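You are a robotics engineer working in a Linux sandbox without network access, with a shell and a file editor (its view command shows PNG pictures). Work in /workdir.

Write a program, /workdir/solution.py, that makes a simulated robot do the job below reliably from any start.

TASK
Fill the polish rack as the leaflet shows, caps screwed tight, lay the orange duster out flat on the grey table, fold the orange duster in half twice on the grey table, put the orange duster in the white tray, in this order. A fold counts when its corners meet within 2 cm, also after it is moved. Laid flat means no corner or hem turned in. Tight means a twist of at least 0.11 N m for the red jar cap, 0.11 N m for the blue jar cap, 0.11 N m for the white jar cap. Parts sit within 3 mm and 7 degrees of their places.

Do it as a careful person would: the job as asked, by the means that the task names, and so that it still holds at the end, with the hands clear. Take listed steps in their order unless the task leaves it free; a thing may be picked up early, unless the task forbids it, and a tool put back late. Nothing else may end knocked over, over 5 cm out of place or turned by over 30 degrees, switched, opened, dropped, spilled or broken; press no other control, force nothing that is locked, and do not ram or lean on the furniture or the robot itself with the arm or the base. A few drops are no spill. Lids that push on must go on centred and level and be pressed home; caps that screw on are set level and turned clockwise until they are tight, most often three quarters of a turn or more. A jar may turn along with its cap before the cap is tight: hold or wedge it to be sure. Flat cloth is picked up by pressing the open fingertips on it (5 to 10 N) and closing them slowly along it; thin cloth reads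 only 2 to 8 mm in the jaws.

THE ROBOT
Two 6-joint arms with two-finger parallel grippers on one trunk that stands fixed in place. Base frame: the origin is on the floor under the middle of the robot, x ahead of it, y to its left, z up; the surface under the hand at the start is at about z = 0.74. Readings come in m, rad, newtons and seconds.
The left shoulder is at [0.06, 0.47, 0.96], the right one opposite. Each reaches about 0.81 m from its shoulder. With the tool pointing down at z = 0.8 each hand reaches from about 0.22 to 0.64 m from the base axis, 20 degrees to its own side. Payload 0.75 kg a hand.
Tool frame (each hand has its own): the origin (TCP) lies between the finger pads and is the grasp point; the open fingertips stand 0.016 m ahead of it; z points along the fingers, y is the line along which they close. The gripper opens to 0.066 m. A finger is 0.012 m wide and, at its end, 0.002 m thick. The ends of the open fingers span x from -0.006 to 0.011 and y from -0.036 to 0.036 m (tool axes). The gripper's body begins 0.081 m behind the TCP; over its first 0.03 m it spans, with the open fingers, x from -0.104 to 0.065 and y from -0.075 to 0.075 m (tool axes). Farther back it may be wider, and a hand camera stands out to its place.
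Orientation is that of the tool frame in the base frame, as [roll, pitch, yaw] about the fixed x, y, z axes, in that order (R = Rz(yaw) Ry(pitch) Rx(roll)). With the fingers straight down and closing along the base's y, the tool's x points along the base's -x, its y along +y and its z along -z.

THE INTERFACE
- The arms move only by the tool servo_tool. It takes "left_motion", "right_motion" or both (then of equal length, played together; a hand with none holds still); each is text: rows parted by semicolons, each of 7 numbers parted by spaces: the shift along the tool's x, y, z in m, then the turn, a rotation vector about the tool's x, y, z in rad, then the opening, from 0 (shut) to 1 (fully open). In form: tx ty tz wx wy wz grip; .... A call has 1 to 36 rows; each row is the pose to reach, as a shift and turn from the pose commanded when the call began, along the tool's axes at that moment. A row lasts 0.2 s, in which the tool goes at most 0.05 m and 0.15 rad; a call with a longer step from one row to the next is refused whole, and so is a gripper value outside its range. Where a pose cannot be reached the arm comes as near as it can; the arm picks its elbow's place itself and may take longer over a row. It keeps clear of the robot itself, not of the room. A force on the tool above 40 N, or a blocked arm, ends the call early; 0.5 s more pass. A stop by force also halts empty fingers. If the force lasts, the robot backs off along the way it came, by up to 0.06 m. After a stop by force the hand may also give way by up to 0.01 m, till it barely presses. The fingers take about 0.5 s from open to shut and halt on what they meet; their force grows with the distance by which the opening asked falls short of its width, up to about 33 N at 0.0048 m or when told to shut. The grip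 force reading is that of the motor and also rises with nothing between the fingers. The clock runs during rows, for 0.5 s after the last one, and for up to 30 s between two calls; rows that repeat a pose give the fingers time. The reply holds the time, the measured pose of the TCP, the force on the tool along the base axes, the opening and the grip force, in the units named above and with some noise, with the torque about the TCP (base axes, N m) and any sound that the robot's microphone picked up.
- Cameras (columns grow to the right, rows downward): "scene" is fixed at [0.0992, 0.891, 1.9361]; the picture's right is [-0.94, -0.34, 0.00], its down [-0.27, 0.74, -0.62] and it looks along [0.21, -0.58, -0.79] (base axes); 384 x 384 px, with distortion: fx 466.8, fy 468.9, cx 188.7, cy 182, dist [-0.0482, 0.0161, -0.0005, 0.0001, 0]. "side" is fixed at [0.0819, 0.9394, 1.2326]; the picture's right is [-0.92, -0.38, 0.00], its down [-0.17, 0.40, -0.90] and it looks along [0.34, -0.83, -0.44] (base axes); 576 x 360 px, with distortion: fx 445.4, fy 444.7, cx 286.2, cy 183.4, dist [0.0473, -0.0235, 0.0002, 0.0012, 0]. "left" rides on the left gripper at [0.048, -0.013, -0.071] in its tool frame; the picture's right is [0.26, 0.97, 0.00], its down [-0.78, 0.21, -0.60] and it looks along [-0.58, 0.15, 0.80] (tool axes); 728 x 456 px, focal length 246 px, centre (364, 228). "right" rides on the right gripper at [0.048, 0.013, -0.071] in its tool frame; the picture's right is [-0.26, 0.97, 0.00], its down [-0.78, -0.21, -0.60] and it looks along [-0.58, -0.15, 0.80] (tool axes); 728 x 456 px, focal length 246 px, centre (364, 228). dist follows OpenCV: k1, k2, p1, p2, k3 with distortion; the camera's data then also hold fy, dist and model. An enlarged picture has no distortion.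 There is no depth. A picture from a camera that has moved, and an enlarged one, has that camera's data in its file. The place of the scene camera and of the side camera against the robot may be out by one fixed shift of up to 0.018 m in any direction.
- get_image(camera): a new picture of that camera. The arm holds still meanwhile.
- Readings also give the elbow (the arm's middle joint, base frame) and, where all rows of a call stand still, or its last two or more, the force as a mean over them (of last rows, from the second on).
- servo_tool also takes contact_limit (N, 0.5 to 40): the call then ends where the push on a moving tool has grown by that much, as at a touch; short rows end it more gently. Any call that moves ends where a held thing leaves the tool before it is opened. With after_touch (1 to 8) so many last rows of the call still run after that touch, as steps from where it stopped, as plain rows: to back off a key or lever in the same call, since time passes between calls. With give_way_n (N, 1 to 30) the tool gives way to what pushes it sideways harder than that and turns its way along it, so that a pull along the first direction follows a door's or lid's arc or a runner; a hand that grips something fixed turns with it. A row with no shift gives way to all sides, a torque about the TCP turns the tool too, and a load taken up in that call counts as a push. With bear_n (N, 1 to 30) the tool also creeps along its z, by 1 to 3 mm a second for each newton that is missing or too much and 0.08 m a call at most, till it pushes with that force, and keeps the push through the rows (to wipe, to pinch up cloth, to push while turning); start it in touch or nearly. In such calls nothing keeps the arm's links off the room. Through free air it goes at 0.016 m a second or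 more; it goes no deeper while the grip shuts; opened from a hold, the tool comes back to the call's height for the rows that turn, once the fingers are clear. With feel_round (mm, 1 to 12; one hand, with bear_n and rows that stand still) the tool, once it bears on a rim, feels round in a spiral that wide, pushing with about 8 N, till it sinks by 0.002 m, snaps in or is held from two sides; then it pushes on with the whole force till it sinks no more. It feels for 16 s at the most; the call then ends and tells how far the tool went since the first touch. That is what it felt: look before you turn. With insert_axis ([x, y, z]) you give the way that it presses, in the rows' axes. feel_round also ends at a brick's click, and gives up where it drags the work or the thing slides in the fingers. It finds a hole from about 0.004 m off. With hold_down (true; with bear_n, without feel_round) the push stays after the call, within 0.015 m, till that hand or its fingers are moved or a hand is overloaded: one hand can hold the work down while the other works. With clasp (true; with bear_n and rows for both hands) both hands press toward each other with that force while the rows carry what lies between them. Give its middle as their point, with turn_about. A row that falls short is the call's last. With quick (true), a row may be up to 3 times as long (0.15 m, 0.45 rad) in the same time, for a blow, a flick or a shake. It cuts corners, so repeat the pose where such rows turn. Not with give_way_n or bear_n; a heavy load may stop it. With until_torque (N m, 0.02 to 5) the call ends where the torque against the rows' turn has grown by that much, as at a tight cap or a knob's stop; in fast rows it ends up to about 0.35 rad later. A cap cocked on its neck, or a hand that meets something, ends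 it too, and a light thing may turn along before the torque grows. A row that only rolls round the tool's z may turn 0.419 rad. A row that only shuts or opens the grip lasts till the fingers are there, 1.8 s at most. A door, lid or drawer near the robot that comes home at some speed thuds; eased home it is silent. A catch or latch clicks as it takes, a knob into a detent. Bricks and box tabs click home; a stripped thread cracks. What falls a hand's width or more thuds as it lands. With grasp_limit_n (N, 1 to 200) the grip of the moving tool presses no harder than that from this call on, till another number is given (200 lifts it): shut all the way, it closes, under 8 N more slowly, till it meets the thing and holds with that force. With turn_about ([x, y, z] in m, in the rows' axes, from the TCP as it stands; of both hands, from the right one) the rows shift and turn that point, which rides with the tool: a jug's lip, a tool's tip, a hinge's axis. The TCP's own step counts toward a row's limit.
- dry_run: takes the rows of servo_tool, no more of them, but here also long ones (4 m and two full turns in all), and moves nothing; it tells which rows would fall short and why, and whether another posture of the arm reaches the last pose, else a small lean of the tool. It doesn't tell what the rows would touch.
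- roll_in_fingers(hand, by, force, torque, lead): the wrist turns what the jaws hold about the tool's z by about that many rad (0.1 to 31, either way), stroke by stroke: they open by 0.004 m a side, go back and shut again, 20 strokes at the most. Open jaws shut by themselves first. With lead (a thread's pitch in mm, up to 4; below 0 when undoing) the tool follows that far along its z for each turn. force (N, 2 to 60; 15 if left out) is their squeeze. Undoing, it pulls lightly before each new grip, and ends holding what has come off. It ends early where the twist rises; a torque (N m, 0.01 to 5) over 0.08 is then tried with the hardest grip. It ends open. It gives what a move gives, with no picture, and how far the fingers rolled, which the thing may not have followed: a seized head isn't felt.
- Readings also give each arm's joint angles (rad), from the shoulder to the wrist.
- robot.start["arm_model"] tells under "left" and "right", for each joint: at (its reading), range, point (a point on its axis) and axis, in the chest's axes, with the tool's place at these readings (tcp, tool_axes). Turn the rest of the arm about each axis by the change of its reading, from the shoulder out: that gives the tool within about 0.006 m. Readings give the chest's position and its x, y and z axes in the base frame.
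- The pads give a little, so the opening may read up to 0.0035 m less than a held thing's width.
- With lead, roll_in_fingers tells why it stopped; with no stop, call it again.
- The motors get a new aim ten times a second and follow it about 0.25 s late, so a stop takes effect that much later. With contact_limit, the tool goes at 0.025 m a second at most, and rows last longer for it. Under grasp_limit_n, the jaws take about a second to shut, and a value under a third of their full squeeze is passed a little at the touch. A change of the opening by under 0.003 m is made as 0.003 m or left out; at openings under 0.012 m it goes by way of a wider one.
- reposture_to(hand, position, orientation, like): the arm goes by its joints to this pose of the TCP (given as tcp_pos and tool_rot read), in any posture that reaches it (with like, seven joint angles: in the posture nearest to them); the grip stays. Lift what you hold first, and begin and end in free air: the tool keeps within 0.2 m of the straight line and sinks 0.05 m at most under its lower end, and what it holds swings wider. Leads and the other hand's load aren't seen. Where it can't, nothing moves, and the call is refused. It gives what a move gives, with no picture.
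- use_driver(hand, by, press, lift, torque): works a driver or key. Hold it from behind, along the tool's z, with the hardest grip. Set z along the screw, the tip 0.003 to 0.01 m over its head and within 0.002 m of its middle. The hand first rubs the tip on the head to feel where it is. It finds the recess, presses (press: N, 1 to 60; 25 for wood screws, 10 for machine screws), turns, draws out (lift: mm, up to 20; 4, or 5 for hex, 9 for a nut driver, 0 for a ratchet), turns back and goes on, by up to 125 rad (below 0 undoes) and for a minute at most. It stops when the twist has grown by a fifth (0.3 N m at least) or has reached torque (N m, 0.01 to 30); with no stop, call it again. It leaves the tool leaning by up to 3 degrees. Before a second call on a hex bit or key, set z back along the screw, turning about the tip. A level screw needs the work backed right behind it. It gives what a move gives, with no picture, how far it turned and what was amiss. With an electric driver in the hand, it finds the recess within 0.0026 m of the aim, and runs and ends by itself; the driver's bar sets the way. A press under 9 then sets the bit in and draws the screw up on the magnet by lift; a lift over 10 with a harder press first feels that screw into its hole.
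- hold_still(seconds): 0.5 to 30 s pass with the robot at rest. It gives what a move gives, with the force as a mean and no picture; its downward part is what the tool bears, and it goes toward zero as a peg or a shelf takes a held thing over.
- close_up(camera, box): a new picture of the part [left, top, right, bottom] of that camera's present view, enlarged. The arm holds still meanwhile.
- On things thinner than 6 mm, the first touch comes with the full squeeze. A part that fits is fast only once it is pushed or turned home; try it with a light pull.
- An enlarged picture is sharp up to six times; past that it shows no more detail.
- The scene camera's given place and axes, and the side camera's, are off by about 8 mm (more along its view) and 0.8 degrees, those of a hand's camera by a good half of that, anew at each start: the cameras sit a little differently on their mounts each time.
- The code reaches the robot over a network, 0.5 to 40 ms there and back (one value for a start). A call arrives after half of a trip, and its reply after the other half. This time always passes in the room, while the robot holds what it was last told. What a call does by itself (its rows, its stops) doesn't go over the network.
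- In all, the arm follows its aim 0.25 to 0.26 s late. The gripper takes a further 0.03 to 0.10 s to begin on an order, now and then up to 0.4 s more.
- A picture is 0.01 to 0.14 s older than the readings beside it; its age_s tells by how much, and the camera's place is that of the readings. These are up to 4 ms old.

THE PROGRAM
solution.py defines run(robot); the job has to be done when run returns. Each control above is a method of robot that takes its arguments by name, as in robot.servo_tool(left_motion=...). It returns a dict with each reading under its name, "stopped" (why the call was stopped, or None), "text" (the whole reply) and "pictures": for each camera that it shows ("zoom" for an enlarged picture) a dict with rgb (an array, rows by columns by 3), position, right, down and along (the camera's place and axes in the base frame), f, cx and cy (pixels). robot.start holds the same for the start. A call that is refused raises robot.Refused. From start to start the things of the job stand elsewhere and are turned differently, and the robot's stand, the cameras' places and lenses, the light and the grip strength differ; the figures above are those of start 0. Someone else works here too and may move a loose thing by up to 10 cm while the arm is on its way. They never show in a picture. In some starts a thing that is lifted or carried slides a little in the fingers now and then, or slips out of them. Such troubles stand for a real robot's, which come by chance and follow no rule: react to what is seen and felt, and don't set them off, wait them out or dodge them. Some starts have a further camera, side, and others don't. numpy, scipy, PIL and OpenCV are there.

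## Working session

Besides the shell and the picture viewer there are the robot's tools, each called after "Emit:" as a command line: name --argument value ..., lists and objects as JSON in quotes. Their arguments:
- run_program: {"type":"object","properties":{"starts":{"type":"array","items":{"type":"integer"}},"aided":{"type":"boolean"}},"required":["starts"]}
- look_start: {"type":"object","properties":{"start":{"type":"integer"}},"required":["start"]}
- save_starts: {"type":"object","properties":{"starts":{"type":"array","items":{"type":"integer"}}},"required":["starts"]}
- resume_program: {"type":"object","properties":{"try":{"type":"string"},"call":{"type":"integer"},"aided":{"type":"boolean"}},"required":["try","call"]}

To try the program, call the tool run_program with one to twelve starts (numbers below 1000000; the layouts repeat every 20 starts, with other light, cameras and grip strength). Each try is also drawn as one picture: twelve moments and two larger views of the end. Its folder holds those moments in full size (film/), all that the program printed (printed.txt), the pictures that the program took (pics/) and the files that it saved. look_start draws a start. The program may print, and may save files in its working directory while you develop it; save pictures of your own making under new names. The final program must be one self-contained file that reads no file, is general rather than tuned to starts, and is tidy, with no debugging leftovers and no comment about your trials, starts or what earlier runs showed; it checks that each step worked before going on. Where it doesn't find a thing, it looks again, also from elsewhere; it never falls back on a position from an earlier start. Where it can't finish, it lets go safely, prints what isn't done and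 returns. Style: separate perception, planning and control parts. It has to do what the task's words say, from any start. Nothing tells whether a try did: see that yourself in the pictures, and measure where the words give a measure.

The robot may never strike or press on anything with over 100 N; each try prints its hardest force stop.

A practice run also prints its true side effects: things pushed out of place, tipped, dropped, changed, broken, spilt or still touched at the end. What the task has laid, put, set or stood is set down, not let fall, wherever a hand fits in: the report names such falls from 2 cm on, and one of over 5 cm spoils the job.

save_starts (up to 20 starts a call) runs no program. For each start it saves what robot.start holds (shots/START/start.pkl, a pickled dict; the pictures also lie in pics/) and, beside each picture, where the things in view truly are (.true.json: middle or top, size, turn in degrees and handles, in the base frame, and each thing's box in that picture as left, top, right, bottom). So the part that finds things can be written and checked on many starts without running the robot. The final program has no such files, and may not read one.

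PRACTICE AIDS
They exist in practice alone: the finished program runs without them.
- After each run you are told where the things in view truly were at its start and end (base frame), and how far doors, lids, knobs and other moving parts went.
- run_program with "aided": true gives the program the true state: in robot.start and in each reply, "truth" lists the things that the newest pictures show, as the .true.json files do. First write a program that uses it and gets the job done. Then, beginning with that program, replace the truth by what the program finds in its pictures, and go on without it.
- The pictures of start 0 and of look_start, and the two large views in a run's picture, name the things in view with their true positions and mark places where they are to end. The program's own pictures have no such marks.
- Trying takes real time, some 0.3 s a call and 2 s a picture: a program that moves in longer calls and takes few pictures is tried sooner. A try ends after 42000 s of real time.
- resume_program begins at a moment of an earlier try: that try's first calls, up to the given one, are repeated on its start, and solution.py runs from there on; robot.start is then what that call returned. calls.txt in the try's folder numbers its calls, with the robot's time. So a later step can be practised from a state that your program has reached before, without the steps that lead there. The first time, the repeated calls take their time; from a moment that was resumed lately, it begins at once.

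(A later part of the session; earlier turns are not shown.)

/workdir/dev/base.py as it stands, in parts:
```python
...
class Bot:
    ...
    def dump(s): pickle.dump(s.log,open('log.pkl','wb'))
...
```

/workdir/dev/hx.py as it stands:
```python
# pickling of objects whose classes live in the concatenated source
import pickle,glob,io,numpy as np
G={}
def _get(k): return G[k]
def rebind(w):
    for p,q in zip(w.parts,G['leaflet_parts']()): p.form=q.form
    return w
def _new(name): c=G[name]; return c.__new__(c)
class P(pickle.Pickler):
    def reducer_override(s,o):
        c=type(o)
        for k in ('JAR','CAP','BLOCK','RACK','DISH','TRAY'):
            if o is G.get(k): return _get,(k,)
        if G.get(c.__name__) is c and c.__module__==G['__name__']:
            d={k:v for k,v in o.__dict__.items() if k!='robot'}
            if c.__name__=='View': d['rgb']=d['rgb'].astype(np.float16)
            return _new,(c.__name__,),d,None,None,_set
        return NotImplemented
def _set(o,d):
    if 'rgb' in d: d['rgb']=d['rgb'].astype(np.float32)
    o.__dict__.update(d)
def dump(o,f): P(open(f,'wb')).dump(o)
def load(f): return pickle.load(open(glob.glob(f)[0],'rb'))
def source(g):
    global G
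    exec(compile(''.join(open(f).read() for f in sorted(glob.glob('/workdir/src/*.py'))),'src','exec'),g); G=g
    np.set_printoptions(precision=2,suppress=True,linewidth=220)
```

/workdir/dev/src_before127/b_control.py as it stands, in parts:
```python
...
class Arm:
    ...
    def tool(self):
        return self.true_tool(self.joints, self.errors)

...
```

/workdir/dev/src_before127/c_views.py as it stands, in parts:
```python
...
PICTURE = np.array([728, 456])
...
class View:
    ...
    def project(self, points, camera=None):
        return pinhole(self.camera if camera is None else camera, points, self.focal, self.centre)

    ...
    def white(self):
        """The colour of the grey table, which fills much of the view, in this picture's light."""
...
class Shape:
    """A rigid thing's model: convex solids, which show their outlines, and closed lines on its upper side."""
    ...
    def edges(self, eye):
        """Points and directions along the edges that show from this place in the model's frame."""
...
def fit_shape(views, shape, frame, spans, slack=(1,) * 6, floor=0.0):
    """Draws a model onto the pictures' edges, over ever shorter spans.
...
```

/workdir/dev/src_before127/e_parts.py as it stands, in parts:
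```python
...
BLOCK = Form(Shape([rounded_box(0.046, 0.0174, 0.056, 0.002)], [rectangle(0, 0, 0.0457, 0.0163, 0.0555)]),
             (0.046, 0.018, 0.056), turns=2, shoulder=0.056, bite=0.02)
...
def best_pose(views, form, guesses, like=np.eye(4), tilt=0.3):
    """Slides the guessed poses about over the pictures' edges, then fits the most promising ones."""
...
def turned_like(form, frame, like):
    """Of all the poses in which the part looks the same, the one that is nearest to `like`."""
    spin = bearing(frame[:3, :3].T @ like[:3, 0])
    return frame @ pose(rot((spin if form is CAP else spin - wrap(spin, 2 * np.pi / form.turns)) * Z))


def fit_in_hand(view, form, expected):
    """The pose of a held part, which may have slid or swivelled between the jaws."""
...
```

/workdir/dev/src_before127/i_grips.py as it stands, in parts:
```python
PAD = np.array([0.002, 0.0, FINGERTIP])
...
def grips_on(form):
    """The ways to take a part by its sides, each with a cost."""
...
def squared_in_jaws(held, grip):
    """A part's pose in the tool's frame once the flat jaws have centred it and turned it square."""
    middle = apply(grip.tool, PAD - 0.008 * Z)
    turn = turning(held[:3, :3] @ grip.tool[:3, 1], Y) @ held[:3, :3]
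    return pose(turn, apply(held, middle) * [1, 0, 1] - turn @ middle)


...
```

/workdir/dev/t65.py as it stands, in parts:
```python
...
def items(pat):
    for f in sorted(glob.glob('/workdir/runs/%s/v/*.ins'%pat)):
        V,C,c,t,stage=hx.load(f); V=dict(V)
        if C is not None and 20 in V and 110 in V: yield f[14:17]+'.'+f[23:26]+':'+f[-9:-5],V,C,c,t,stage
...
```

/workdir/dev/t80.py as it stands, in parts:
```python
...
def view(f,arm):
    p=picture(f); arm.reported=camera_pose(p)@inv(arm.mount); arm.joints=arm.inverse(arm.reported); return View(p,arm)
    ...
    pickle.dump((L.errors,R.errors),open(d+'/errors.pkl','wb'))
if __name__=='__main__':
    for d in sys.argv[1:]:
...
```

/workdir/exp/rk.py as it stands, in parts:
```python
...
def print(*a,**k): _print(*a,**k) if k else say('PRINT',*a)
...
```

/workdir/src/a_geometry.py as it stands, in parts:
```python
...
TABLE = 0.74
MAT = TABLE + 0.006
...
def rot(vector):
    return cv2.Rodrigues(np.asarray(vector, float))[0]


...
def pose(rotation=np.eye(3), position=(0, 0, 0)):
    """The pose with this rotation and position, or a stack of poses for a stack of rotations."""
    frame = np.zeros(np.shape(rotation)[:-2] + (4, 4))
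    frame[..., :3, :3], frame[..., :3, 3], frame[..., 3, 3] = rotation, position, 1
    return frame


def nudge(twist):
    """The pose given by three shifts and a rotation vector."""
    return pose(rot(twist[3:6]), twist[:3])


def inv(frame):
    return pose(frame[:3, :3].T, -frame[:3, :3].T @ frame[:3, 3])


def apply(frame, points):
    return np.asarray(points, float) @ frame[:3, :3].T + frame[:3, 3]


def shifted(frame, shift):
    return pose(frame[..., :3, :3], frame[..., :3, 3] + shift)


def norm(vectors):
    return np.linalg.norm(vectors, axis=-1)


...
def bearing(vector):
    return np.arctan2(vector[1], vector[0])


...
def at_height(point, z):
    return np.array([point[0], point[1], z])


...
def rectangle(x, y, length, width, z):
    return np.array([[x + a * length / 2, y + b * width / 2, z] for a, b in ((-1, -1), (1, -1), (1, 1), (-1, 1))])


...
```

View /workdir/view/m.png

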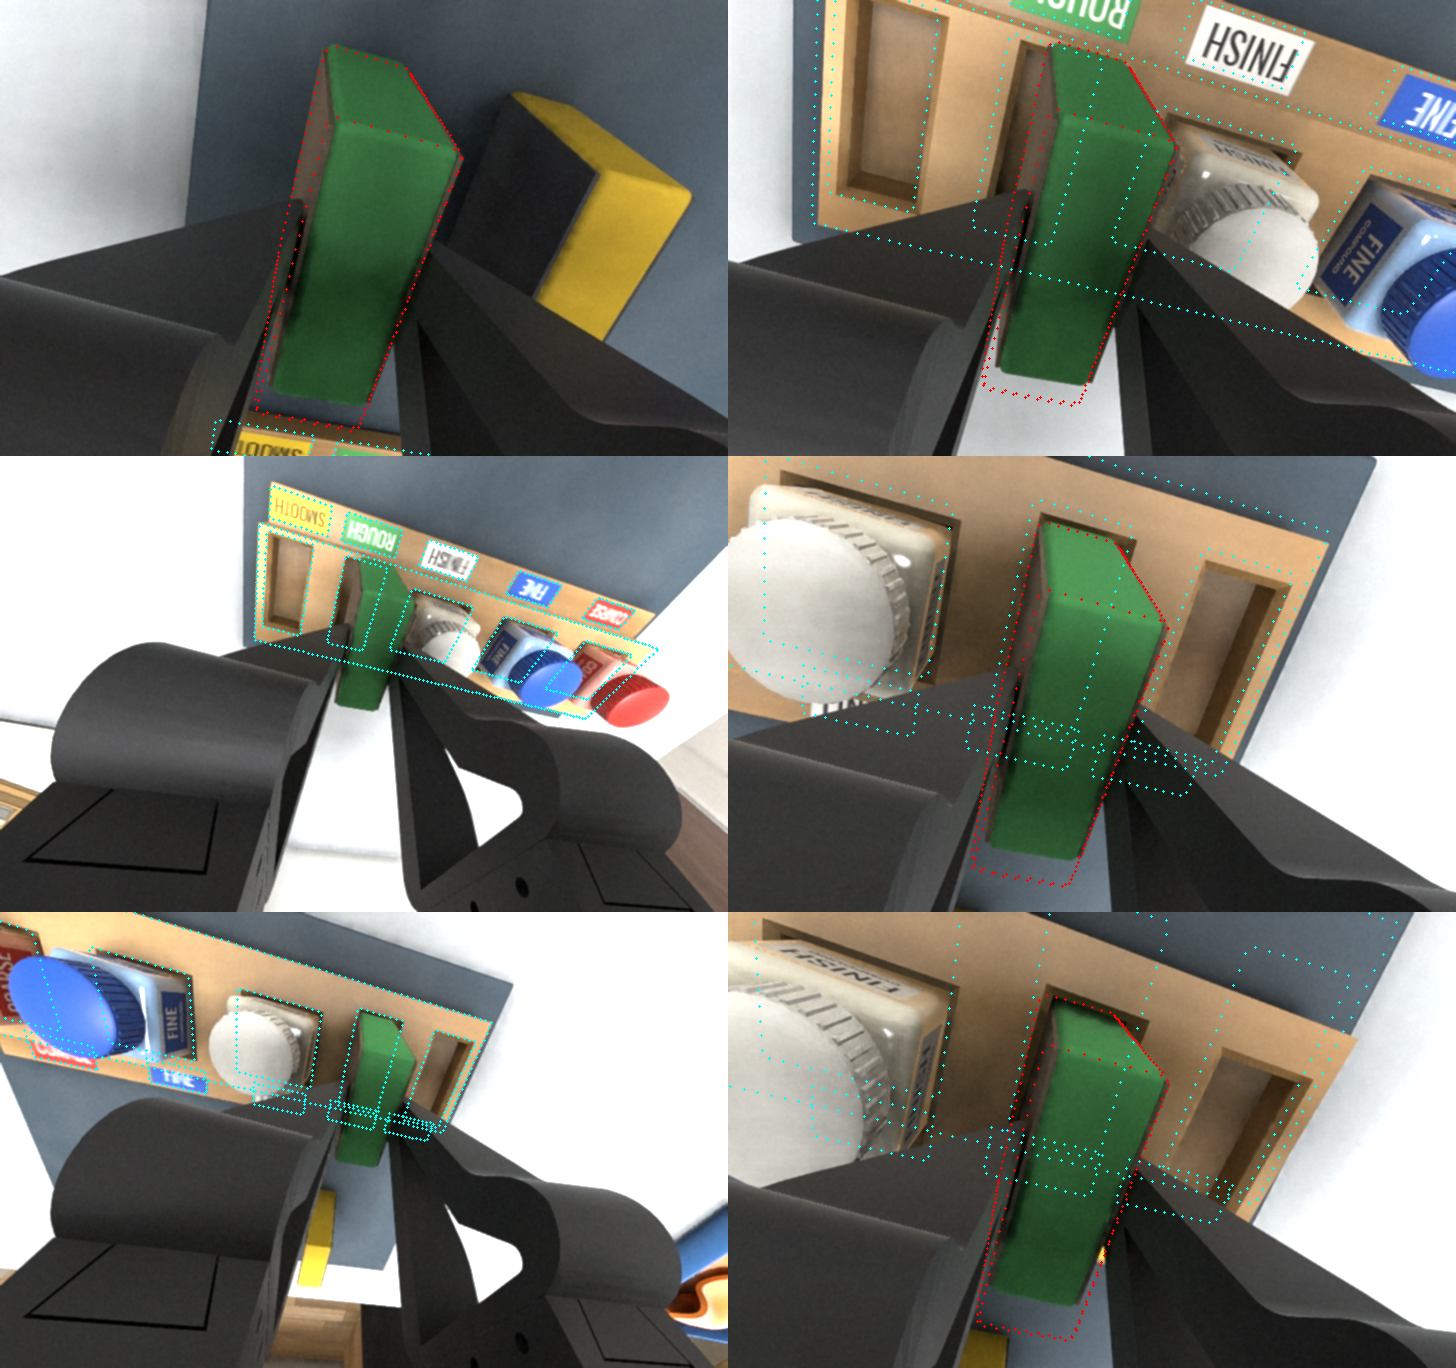

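```bash
cd /workdir && python3 - <<'E'
import json,glob
for s in (652,655,658,660):
    t=json.load(open(glob.glob('shots/%d/pics/*scene.true.json'%s)[0]))
    T=t if isinstance(t,list) else t.get('things',t)
    for x in T:
        if 'block' in x['name'] or 'rack' in x['name']: print(s,{k:v for k,v in x.items() if k!='box'})
E
for d in runs/126* runs/111* runs/100* runs/118* runs/119*; do echo -n "$d $(ls $d/v 2>/dev/null | grep -c pkl) $(du -sm $d | cut -f1); "; done; nproc; grep -h fit_in_hand runs/126*/out.txt | wc -l
```

```text
652 {'name': 'rough sanding block', 'centre': [0.4, 0.143, 0.774], 'size': [0.018, 0.046, 0.056], 'yaw': -90.0, 'tilt': 0, 'foot_top_z': [0.746, 0.802]}
652 {'name': 'smooth sanding block', 'centre': [0.317, 0.408, 0.768], 'size': [0.018, 0.046, 0.056], 'yaw': -57.0, 'tilt': 0, 'foot_top_z': [0.74, 0.796]}
652 {'name': 'beech polish rack', 'centre': [0.53, 0.255, 0.759], 'size': [0.256, 0.082, 0.026], 'yaw': -90.0, 'tilt': 0, 'foot_top_z': [0.746, 0.772]}
655 {'name': 'rough sanding block', 'centre': [0.4, 0.143, 0.774], 'size': [0.018, 0.046, 0.056], 'yaw': -90.0, 'tilt': 0, 'foot_top_z': [0.746, 0.802]}
655 {'name': 'smooth sanding block', 'centre': [0.4, 0.189, 0.774], 'size': [0.018, 0.046, 0.056], 'yaw': -90.0, 'tilt': 0, 'foot_top_z': [0.746, 0.802]}
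655 {'name': 'beech polish rack', 'centre': [0.53, 0.255, 0.759], 'size': [0.256, 0.082, 0.026], 'yaw': -90.0, 'tilt': 0, 'foot_top_z': [0.746, 0.772]}
658 {'name': 'rough sanding block', 'centre': [0.45, 0.193, 0.774], 'size': [0.018, 0.046, 0.056], 'yaw': -90.0, 'tilt': 0, 'foot_top_z': [0.746, 0.802]}
658 {'name': 'smooth sanding block', 'centre': [0.45, 0.239, 0.774], 'size': [0.018, 0.046, 0.056], 'yaw': -90.0, 'tilt': 0, 'foot_top_z': [0.746, 0.802]}
660 {'name': 'rough sanding block', 'centre': [0.4, 0.243, 0.774], 'size': [0.018, 0.046, 0.056], 'yaw': -90.0, 'tilt': 0, 'foot_top_z': [0.746, 0.802]}
660 {'name': 'smooth sanding block', 'centre': [0.4, 0.289, 0.774], 'size': [0.018, 0.046, 0.056], 'yaw': -90.0, 'tilt': 0, 'foot_top_z': [0.746, 0.802]}
660 {'name': 'beech polish rack', 'centre': [0.53, 0.355, 0.759], 'size': [0.256, 0.082, 0.026], 'yaw': -90.0, 'tilt': 0, 'foot_top_z': [0.746, 0.772]}
runs/126_start632 479 2186; runs/126_start633 469 2167; runs/126_start634 446 2055; runs/126_start635 423 1952; runs/126_start636 413 1906; runs/126_start637 442 2066; runs/126_start638 431 1950; runs/126_start639 434 2014; runs/126_start640 460 2111; runs/126_start641 445 2071; runs/126_start644 460 2175; runs/126_start650 452 2099; runs/111_start540 366 1296; runs/111_start543 398 1434; runs/111_start545 508 1464; runs/111_start547 114 263; runs/111_start548 342 1204; runs/111_start550 367 1274; runs/111_start552 357 1304; runs/111_start554 411 1387; runs/111_start556 343 1227; runs/111_start557 415 1412; runs/111_start558 121 271; runs/111_start559 259 927; runs/100_start520 182 583; runs/100_start521 215 727; runs/100_start522 206 696; runs/100_start523 231 797; runs/100_start524 265 934; runs/100_start526 239 817; runs/100_start529 206 695; runs/100_start531 226 708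; runs/100_start533 213 675; runs/100_start535 189 584; runs/100_start538 218 689; runs/100_start539 165 508; runs/118_start608 6 24; runs/119_start608 11 39; 2
0
```

```bash
cd /workdir && df -h /workdir | tail -1; cat > dev/h1.py <<'E'
"""collects in-hand views of blocks from dev runs' v/*.pkl"""
import sys; sys.path.insert(0,'/workdir/dev')
from t80 import *
os.makedirs('/workdir/dev/hand',exist_ok=True)
for d in sorted(glob.glob('/workdir/runs/126*')+glob.glob('/workdir/runs/111*')+glob.glob('/workdir/runs/100*')):
    out=[]; prev=None
    for f in sorted(glob.glob(d+'/v/0[2-6]*.pkl')):
        try: v=hx.load(f)
        except Exception: continue
        if .013<v.opening<.021 and v.tool[1,3]>0:
            if prev is not None and prev.opening>.03: out.append(('hover',prev))
            out.append(('zoom' if v.focal>260 else 'wide',v))
        prev=v
    if out: hx.dump(out,'/workdir/dev/hand/%s.pkl'%os.path.basename(d)); print(d[-12:],' '.join('%s%d'%(c[0],v.n) for c,v in out),flush=True)
E
rm -rf dev/hand; time python3 dev/h1.py
```

```text
/dev/vda        252G   58G   24G  71% /
100_start520 h341 z350 z354 w355 z361 h369 z378 z382 w383 z390
100_start521 h323 z332 z336 w337 z347 h362 z372 z376 w377 z384
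100_start522 h339 z349 z353 w354 z360 h368 z376 z380 w381 z388
100_start523 h319 z328 z332 w333 z341 h349 z360 z364 w365 z372
100_start524 h336 z345 z349 w350 z359 h367 z376 z380 w381 z388
100_start526 h320 z331 z335 w336 z342 h376 z389 z393 w394 z398 w399 z407
100_start529 h330 z339 z343 w344 z351 h359 z370 z374 w375 z381
100_start531 h370 z378 z382 w383 z390 h422 z431 z435 w436 z440 w441 z451
100_start533 h330 z339 z343 w344 z349 z353 w354 z359 z361 z365 w366 z373 h381 z390 z394 w395 z406 z408 z412 w413 z422
100_start535 h336 z344 z348 w349 z358 z360 z365 w366 z374 h383 z391 z396 w397 z409 h422 z434 z438 w439 z446
100_start538 h365 z378 z382 w383 z388 h396 z407 z411 w412 z420
100_start539 h339 z350 z354 w355 z362 h370 z378 z382 w383 z391
111_start540 h329 z337 z341 w342 z352 h360 z368 z372 w373 z379 h387 z397 z402 w403 z411 h420 z429 z433 w434 z444
111_start543 h331 z339 z343 w344 z351 h359 z370 z374 w375 z381
111_start545 h335 z344 z348 w349 z356 h364 z372 z376 w377 z384
111_start547 h315 z324 z328 w329 z341 z346 w347 z351 w352 z360 h369 z378 z382 w383 z389 h396 z404 z408 w409 z414
111_start548 h330 z338 z342 w343 z350 h359 z368 z372 w373 z379
111_start550 h330 z338 z342 w343 z349 h357 z365 z369 w370 z377
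111_start552 h325 z334 z338 w339 z344 h352 z361 z365 w366 z375
111_start554 h331 z339 z343 w344 z351 h359 z368 z372 w373 z379
111_start556 h316 z324 z328 w329 z338 h346 z355 z359 w360 z367
111_start557 h322 z331 z335 w336 z344 h352 z361 z365 w366 z374
111_start559 h319 z327 z331 w332 z339 h373 z382 z386 w387 z397
126_start632 h394 z403 z407 w408 z418 h426 z436 z440 w441 z446
126_start633 h362 z371 z375 w376 z381 w382 z387 w388 z395 h403 z411 z415 w416 z421
126_start634 h349 z357 z361 w362 z368 h376 z386 z390 w391 z397
126_start635 h329 z338 z342 w343 z354 h365 z373 z377 w378 z388
126_start636 h329 z338 z343 w344 z352 h361 z369 z373 w374 z380
126_start637 h364 z373 z377 w378 z384 h392 z400 z404 w405 z411
126_start638 h365 z373 z377 w378 z386 h394 z403 z407 w408 z414
126_start639 h319 z327 z331 w332 z342 h350 z358 z362 w363 z374
126_start640 h340 z348 z352 w353 z360 h392 z405 z409 w410 z416
126_start641 h328 z337 z341 w342 z349 h357 z367 z371 w372 z379
126_start644 h335 z349 z353 w354 z361 h369 z379 z383 w384 z393
126_start650 h326 z336 z340 w341 z348 h356 z365 z369 w370 z377 h385 z396 z400 w401 z407
real	0m10.541s
user	0m6.252s
sys	0m2.919s
```

```bash
cd /workdir && cat > dev/h3.py <<'E'
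import sys; sys.path.insert(0,'/workdir/dev')
from t80 import *
def episodes():
    for f in sorted(glob.glob('/workdir/dev/hand/*.pkl')):
        ep=[]
        for c,v in hx.load(f):
            if c=='hover':
                if ep: yield f[-7:-4],ep
                ep=[]
            ep.append((c,v))
        yield f[-7:-4],ep
def draw(v,items,text='',mask=True):
    im=np.clip(v.rgb/v.white()*230,0,255).astype(np.uint8).copy()
    if mask: cv2.drawContours(im,cv2.findContours(v.clear,cv2.RETR_LIST,cv2.CHAIN_APPROX_NONE)[0],-1,(255,0,255),1)
    for sh,F,c in items:
        p,_=sh.edges(apply(inv(F),v.eye))
        for q in v.project(apply(F,p)): cv2.circle(im,tuple(int(x) for x in np.clip(q,-1e4,1e4)),1,c,-1)
    im=im[:,220:520].copy(); cv2.putText(im,text,(3,14),0,.5,(0,255,255),1); return im
def sheet(ims,w=6,name='m'):
    while len(ims)%w: ims.append(ims[0]*0)
    cv2.imwrite('/workdir/view/%s.png'%name,np.vstack([np.hstack(ims[i:i+w]) for i in range(0,len(ims),w)])[...,::-1])
def first_guess(ep):
    h,z=ep[0][1],ep[1][1]; T=shifted(z.tool,-.014*Z)
    top=apply(T,PAD)+.018*Z; yaw=bearing(T[:3,1])-np.pi/2
    F=best_pose([h],BLOCK,[pose(rot(yaw*Z),at_height(top,g)) for g in (MAT,TABLE)],tilt=.01).frame
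    F=turned_like(BLOCK,F,pose(rot(yaw*Z)))
    g=[g for c,g in grips_on(BLOCK)][0]
    return squared_in_jaws(inv(T)@F,g)
def hs(H): return '%5.1f %5.1f %5.1f sw%5.1f'%(*(H[:3,3]*1000),np.degrees(np.arcsin(H[0,2])))
if __name__=='__main__':
    ims=[]
    for s,ep in episodes():
        if int(s)<632: continue
        H=first_guess(ep); line=s+' '+hs(H)
        for k,(c,v) in enumerate(ep[1:3]):
            f=fit_in_hand(v,BLOCK,v.tool@H); H=inv(v.tool)@f.frame; line+=' | %s %.2f %.2f'%(hs(H),f.visible,f.matched)
            if k==1: ims.append(draw(v,[(BLOCK.shape,f.frame,(255,0,0))],'%s %d %.2f'%(s,v.n,f.matched)))
        print(line,round(v.opening*1000,1))
    sheet(ims[:18])
E
time python3 dev/h3.py
```

```text
632   0.7  -0.0  51.5 sw  0.6 |   1.2   0.6  50.5 sw  0.9 0.54 0.70 |   0.7   0.2  49.7 sw  1.0 0.53 0.82 16.6
632   4.5   0.0  54.0 sw  0.3 |   1.1   0.5  51.0 sw  1.5 0.54 0.68 |   0.2   1.0  51.9 sw  2.2 0.54 0.76 16.6
633   0.1  -0.0  49.1 sw  0.5 |   1.5  -1.0  48.0 sw  0.6 0.53 0.81 |   0.9  -1.0  46.9 sw  6.2 0.54 0.82 16.8
633  15.0   0.0  57.4 sw-12.9 |   8.9   0.4  51.0 sw-10.3 0.56 0.72 |   6.9   1.5  53.0 sw-10.1 0.55 0.60 16.9
634   4.2  -0.0  52.5 sw  0.4 |   2.8  -0.6  51.4 sw  0.8 0.55 0.80 |   2.1  -0.8  51.6 sw  2.2 0.55 0.80 17.0
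634   2.5  -0.0  52.4 sw  0.1 |   1.2  -0.8  49.4 sw  0.2 0.52 0.88 |   1.1  -0.7  49.4 sw  0.3 0.52 0.84 16.6
635   0.3  -0.0  51.6 sw  1.6 |   0.8  -1.2  49.1 sw  1.3 0.55 0.82 |   1.8  -2.5  44.6 sw  1.7 0.64 0.71 17.0
635   3.2  -0.0  54.5 sw  0.3 |   2.3  -1.0  50.8 sw  0.1 0.55 0.85 |   2.3  -1.0  51.6 sw  0.3 0.56 0.84 17.0
636  -1.2   0.0  50.6 sw  1.9 |   1.7  -1.3  45.2 sw  3.1 0.50 0.82 |   0.7  -2.3  45.7 sw  1.7 0.50 0.72 17.0
636   3.3  -0.0  54.2 sw  0.6 |   1.4  -0.8  47.4 sw  1.9 0.53 0.76 |   1.4  -1.2  46.1 sw  2.3 0.51 0.78 17.0
637   4.2  -0.0  55.7 sw  0.3 |   1.2  -0.1  52.6 sw  1.7 0.54 0.71 |   1.3  -0.1  54.2 sw  0.6 0.54 0.68 16.9
637   1.9  -0.0  53.2 sw  0.4 |   1.5  -0.6  48.8 sw  0.8 0.52 0.86 |   1.1  -0.2  50.4 sw  0.6 0.53 0.74 16.9
638   2.5  -0.0  51.8 sw  0.2 |   2.2   0.2  51.7 sw -0.1 0.62 0.85 |   2.4  -0.6  52.1 sw -0.3 0.63 0.82 17.0
638  15.3   0.0  54.9 sw-12.8 |  12.7   1.1  53.0 sw-14.8 0.67 0.74 |  11.6   1.5  54.0 sw-13.0 0.75 0.75 17.0
639   2.6  -0.0  53.2 sw  1.5 |   0.8   0.3  52.8 sw  1.7 0.53 0.81 |   1.2   0.1  52.8 sw  1.7 0.54 0.83 16.9
639   1.8  -0.0  52.9 sw  0.9 |   2.1  -0.7  51.9 sw  1.1 0.54 0.85 |   1.7  -0.5  51.8 sw  1.2 0.53 0.81 16.8
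640   2.2  -0.0  53.6 sw  0.1 |   1.4   0.2  53.9 sw  0.5 0.53 0.81 |   1.6   0.3  52.6 sw -1.0 0.51 0.77 17.0
640   7.2  -0.0  62.4 sw  1.1 |   2.2  -0.6  56.8 sw  1.2 0.55 0.65 |   1.6  -0.5  55.8 sw  2.0 0.54 0.68 17.0
641   7.2   0.0  53.2 sw -0.1 |   2.0  -0.4  53.3 sw  0.7 0.55 0.86 |   2.2  -0.7  52.4 sw  0.7 0.55 0.84 17.0
641  -1.6   0.0  51.4 sw  1.1 |   0.6  -1.1  51.5 sw  1.1 0.54 0.92 |   1.0  -0.9  51.6 sw  0.9 0.54 0.83 17.0
644   3.1  -0.0  54.6 sw  0.2 |   1.4   0.1  53.1 sw  0.5 0.55 0.78 |   1.4  -0.3  53.2 sw  0.6 0.56 0.71 16.9
644   4.0  -0.0  53.0 sw  0.3 |   0.7   0.3  50.3 sw  2.3 0.55 0.76 |   1.2   0.3  49.9 sw  2.3 0.55 0.80 17.1
650   4.0   0.0  54.2 sw  0.9 |   0.5   0.3  51.5 sw  2.7 0.54 0.83 |   0.9  -0.1  51.7 sw  2.8 0.54 0.73 16.8
650  -1.0  -0.0  50.0 sw  0.5 |   1.8  -0.9  47.1 sw  1.6 0.53 0.71 |   1.5   0.7  51.6 sw  0.4 0.55 0.67 17.2
650   1.6   0.0  53.1 sw  0.6 |  -1.4   1.1  51.9 sw  3.0 0.54 0.70 |  -1.4   1.2  52.1 sw  3.0 0.56 0.75 17.2
real	0m20.665s
user	0m20.444s
sys	0m0.340s
```

View /workdir/view/m.png

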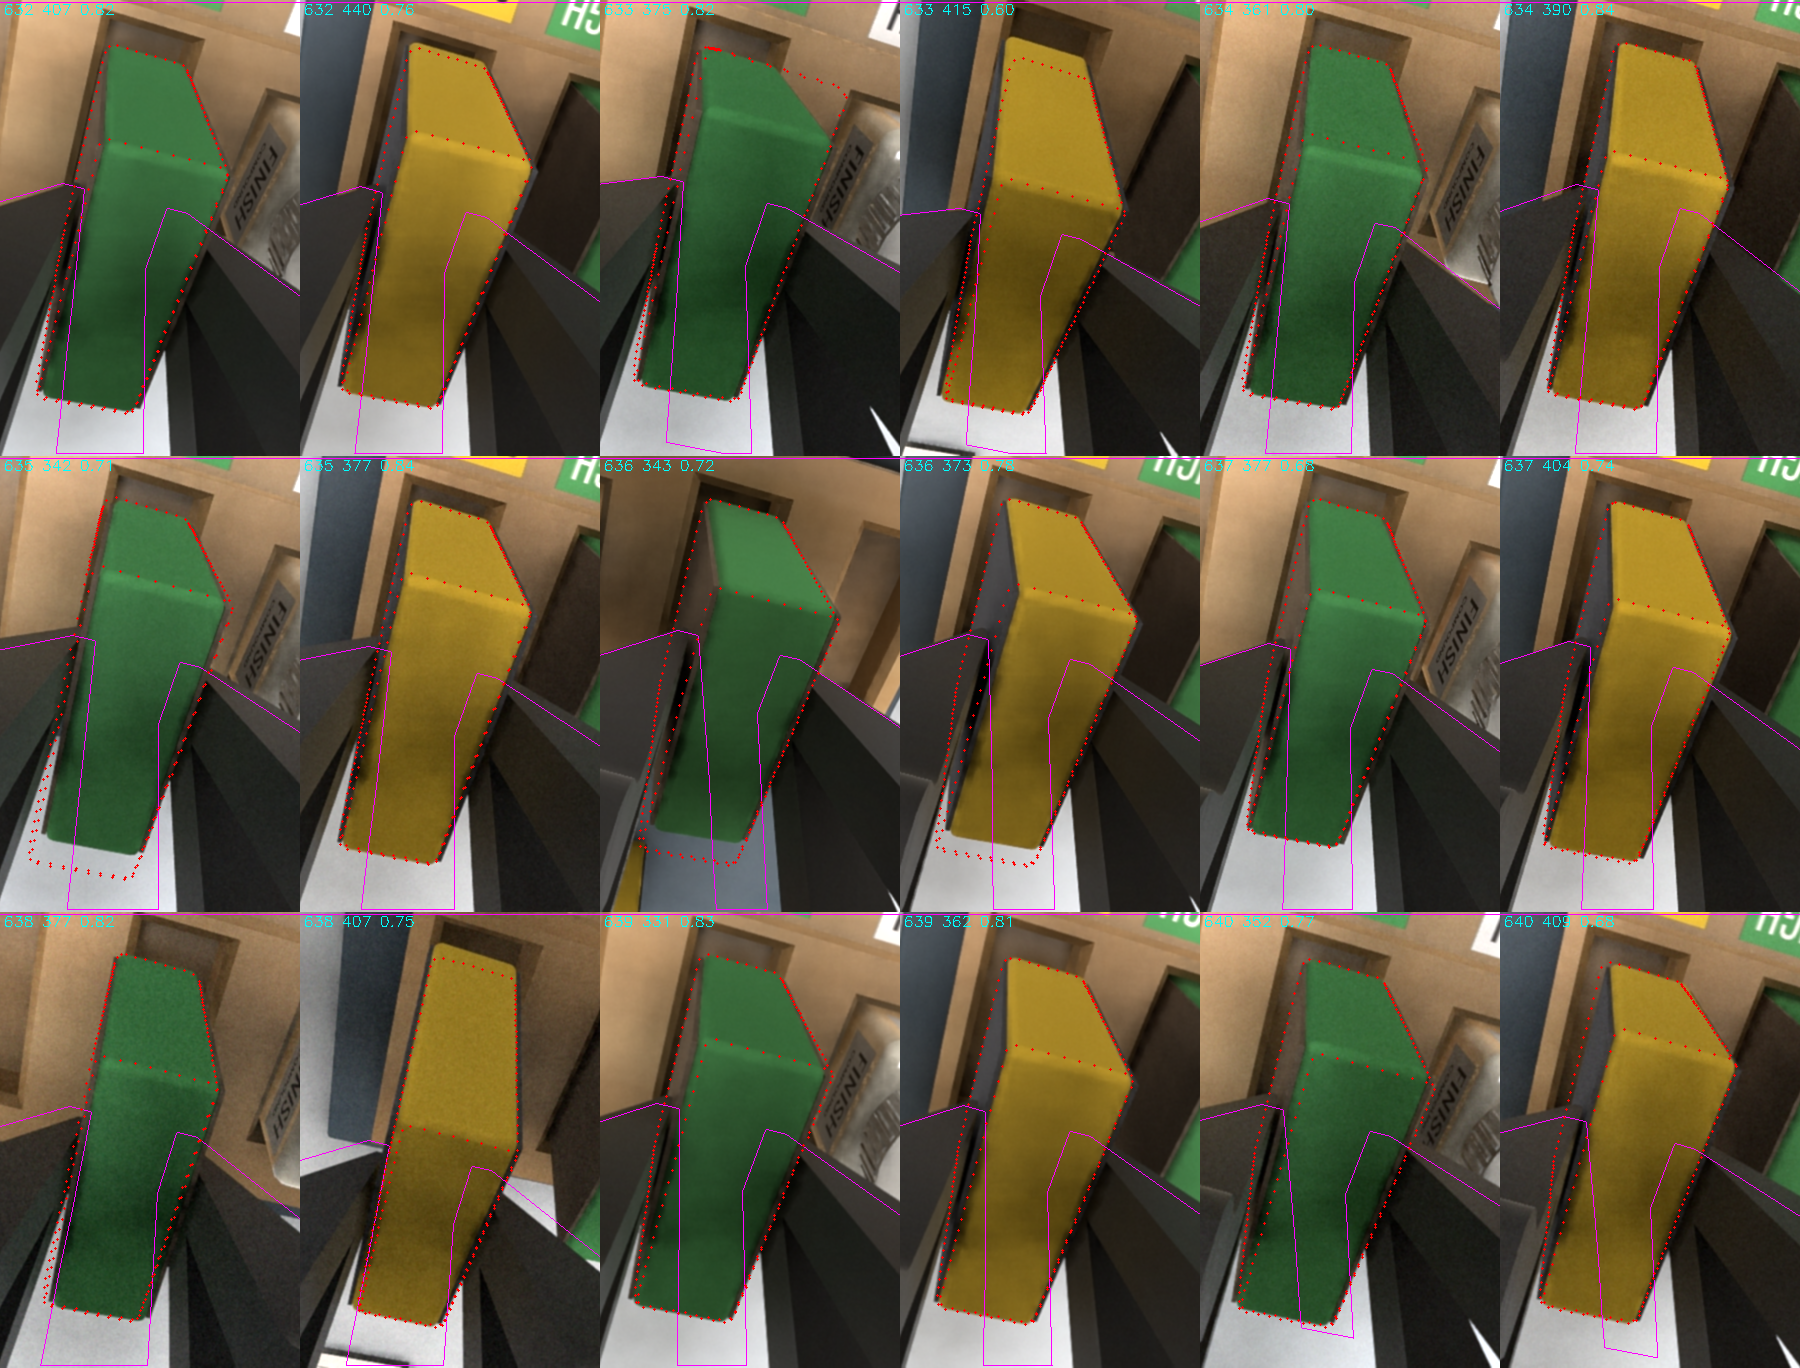

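```bash
cd /workdir && rm -rf dev/src_v127 && cp -r src dev/src_v127 && cat src/a_geometry.py | sed -n 1,135p | grep -n "def \|^[A-Z_, ]* =" ; cat > dev/h4.py <<'E'
from h3 import *
W,LEN,TOP,FOOT=[float(x) for x in (sys.argv[1:5] or (.016,.046,.056,0))] if __name__=='__main__' else (.016,.046,.056,0)
def greenness(view):
    v=copy.copy(view); v.clear=np.pad(np.ones(PICTURE[::-1]-4,np.uint8),2)
    g=(view.rgb/view.white())@[-250,500,-250]
    v.rgb=cv2.GaussianBlur(np.maximum(g,10).astype(np.float32),(0,0),1.0)[...,None]*np.ones(3,np.float32)/1.7
    return v
def faces(end):
    top=rectangle(0,0,LEN,W,TOP)
    front=np.array([[end*LEN/2,y*W/2,z] for y,z in((-1,FOOT),(1,FOOT),(1,TOP),(-1,TOP))])
    return Shape([],[top,front],.0015)
def fit_block(view,expected):
    sh=faces(np.sign(apply(inv(expected),view.eye)[0])); g=greenness(view)
    jaw_axis=np.abs(view.tool[:3,1]@expected[:3,:3]); slack=(.01,)*3+tuple(.004+.2*jaw_axis**2)
    pads,fits=view.tool@pose(position=.01*Z),[]
    for swivel,slide in itertools.product((0,-.17,.17,-.38,.38,-.65,.65),(0,.005,-.005)):
        start=pads@nudge([0,0,slide,0,swivel,0])@inv(pads)@expected
        fits.append(fit_shape([g],sh,start,(.007,.004,.0025,.0015,.001),slack))
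        if fits[-1].matched>.9: break
    best=max(fits,key=lambda fit:fit.matched-8*norm(fit.frame[:3,3]-expected[:3,3])); best.n=len(fits); best.shape=sh; best.g=g
    return best
if __name__=='__main__':
    ims=[];R=[]
    for s,ep in episodes():
        if int(s)<632: continue
        H=first_guess(ep); line=s+' '+hs(H); r=[H]
        for k,(c,v) in enumerate(ep[1:3]):
            f=fit_block(v,v.tool@H); H=inv(v.tool)@f.frame; line+=' | %s %.2f %.2f n%d'%(hs(H),f.visible,f.matched,f.n); r.append(H)
            if k==1: ims.append(draw(v,[(f.shape,f.frame,(255,0,0))],'%s %d %.2f'%(s,v.n,f.matched),False))
        print(line,round(v.opening*1000,1))
    sheet(ims[:18])
E
cd dev && time python3 h4.py
```

```text
23:X, Y, Z = np.eye(3)
24:TABLE = 0.74
25:MAT = TABLE + 0.006
26:FINGERTIP = 0.016
27:FULL_OPENING = 0.066
34:def rot(vector):
38:def rotvec(matrix):
42:def pose(rotation=np.eye(3), position=(0, 0, 0)):
49:def nudge(twist):
54:def inv(frame):
58:def apply(frame, points):
62:def shifted(frame, shift):
66:def norm(vectors):
70:def unit(vectors):
74:def wrap(angle, period=2 * np.pi):
78:def angle_between(a, b):
82:def turning(a, b):
87:def bearing(vector):
91:def heading(angle):
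95:def square_to(frame, direction):
100:def at_height(point, z):
104:def downward(yaw=0.0, lean=0.0, toward=None):
110:def rectangle(x, y, length, width, z):
114:def ring(radius, z):
118:def rounded_box(length, width, height, radius):
125:def along_outline(corners, spacing):
632   0.7  -0.0  51.5 sw  0.6 |  -0.5   0.7  50.8 sw  2.3 1.00 0.73 n21 |   0.3   0.6  50.2 sw -0.1 1.00 0.78 n21 16.6
632   4.5   0.0  54.0 sw  0.3 |  -0.1   0.3  53.2 sw  1.9 1.00 0.76 n21 |  -0.0   0.9  53.2 sw  1.8 1.00 0.73 n21 16.6
633   0.1  -0.0  49.1 sw  0.5 |   0.2   0.1  52.0 sw  1.1 1.00 0.62 n21 |   0.7  -0.1  50.8 sw -0.7 1.00 0.66 n21 16.8
633  15.0   0.0  57.4 sw-12.9 |  10.2   0.4  51.2 sw-12.9 1.00 0.60 n21 |  10.0   0.1  51.4 sw-13.1 1.00 0.56 n21 16.9
634   4.2  -0.0  52.5 sw  0.4 |   2.2  -1.2  51.5 sw  1.2 1.00 0.72 n21 |   2.1  -0.8  51.3 sw -0.1 1.00 0.77 n21 17.0
634   2.5  -0.0  52.4 sw  0.1 |   0.4  -0.7  49.6 sw  0.8 1.00 0.93 n3 |   0.1  -0.4  51.1 sw  0.4 1.00 0.83 n21 16.6
635   0.3  -0.0  51.6 sw  1.6 |  -0.1  -0.9  53.1 sw  1.1 1.00 0.77 n21 |   0.0  -1.2  53.2 sw  1.2 1.00 0.77 n21 17.0
635   3.2  -0.0  54.5 sw  0.3 |   1.5  -0.8  52.1 sw  0.5 1.00 0.89 n21 |   2.3  -0.9  51.7 sw -0.8 1.00 0.81 n21 17.0
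636  -1.2   0.0  50.6 sw  1.9 |  -0.4  -0.7  49.0 sw  3.9 1.00 0.64 n21 |  -1.5  -1.0  51.1 sw  1.9 1.00 0.65 n21 17.0
636   3.3  -0.0  54.2 sw  0.6 |  -1.2   0.7  51.9 sw  2.8 1.00 0.69 n21 |  -0.6   0.4  50.8 sw  2.0 1.00 0.62 n21 17.0
637   4.2  -0.0  55.7 sw  0.3 |  -0.7   0.3  53.4 sw  2.4 1.00 0.70 n21 |   0.2  -0.3  52.5 sw  0.9 1.00 0.68 n21 16.9
637   1.9  -0.0  53.2 sw  0.4 |  -0.8   0.3  51.2 sw  2.0 1.00 0.79 n21 |  -0.3   0.2  50.8 sw  1.1 1.00 0.72 n21 16.9
638   2.5  -0.0  51.8 sw  0.2 |   0.6  -0.6  47.8 sw  2.6 1.00 0.66 n21 |   2.2  -0.3  50.7 sw -0.8 1.00 0.64 n21 17.0
638  15.3   0.0  54.9 sw-12.8 |  15.2   0.1  51.6 sw-15.3 1.00 0.79 n21 |  15.0   0.4  52.0 sw-15.1 1.00 0.78 n21 17.0
639   2.6  -0.0  53.2 sw  1.5 |   0.5  -0.5  53.2 sw  1.9 1.00 0.73 n21 |   0.8  -0.5  53.8 sw  1.8 1.00 0.73 n21 16.9
639   1.8  -0.0  52.9 sw  0.9 |   1.3  -0.6  52.9 sw  1.5 1.00 0.89 n21 |   1.2  -0.4  53.2 sw  0.7 1.00 0.83 n21 16.8
640   2.2  -0.0  53.6 sw  0.1 |   1.8  -1.0  53.2 sw  0.3 1.00 0.77 n21 |   2.3  -0.7  53.3 sw -1.7 1.00 0.72 n21 17.0
640   7.2  -0.0  62.4 sw  1.1 |   1.4  -0.7  56.6 sw  1.9 1.00 0.77 n21 |   1.3  -0.4  57.2 sw  1.5 1.00 0.75 n21 17.0
641   7.2   0.0  53.2 sw -0.1 |   2.0  -1.0  54.0 sw  0.5 1.00 0.84 n21 |   1.7  -1.2  54.2 sw  0.8 1.00 0.82 n21 17.0
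641  -1.6   0.0  51.4 sw  1.1 |  -0.3  -0.9  53.0 sw  1.5 1.00 0.87 n21 |   0.2  -0.7  53.0 sw  0.9 1.00 0.80 n21 17.0
644   3.1  -0.0  54.6 sw  0.2 |  -1.3   0.1  53.1 sw  3.0 1.00 0.64 n21 |  -1.4   0.2  55.5 sw  2.3 1.00 0.61 n21 16.9
644   4.0  -0.0  53.0 sw  0.3 |  -0.1   0.3  50.4 sw  3.0 1.00 0.64 n21 |   0.2   0.6  51.4 sw  2.6 1.00 0.55 n21 17.1
650   4.0   0.0  54.2 sw  0.9 |   0.5   0.4  51.9 sw  0.6 1.00 0.79 n21 |   0.8  -0.2  51.0 sw  1.0 1.00 0.85 n21 16.8
650  -1.0  -0.0  50.0 sw  0.5 |   0.9   0.3  51.4 sw -0.2 1.00 0.68 n21 |   0.1   0.6  51.3 sw  0.9 1.00 0.70 n21 17.2
650   1.6   0.0  53.1 sw  0.6 |  -1.7   0.6  51.4 sw  3.4 1.00 0.63 n21 |  -1.4   0.7  51.1 sw  3.0 1.00 0.55 n21 17.2
real	0m40.869s
user	0m40.633s
sys	0m0.394s
```

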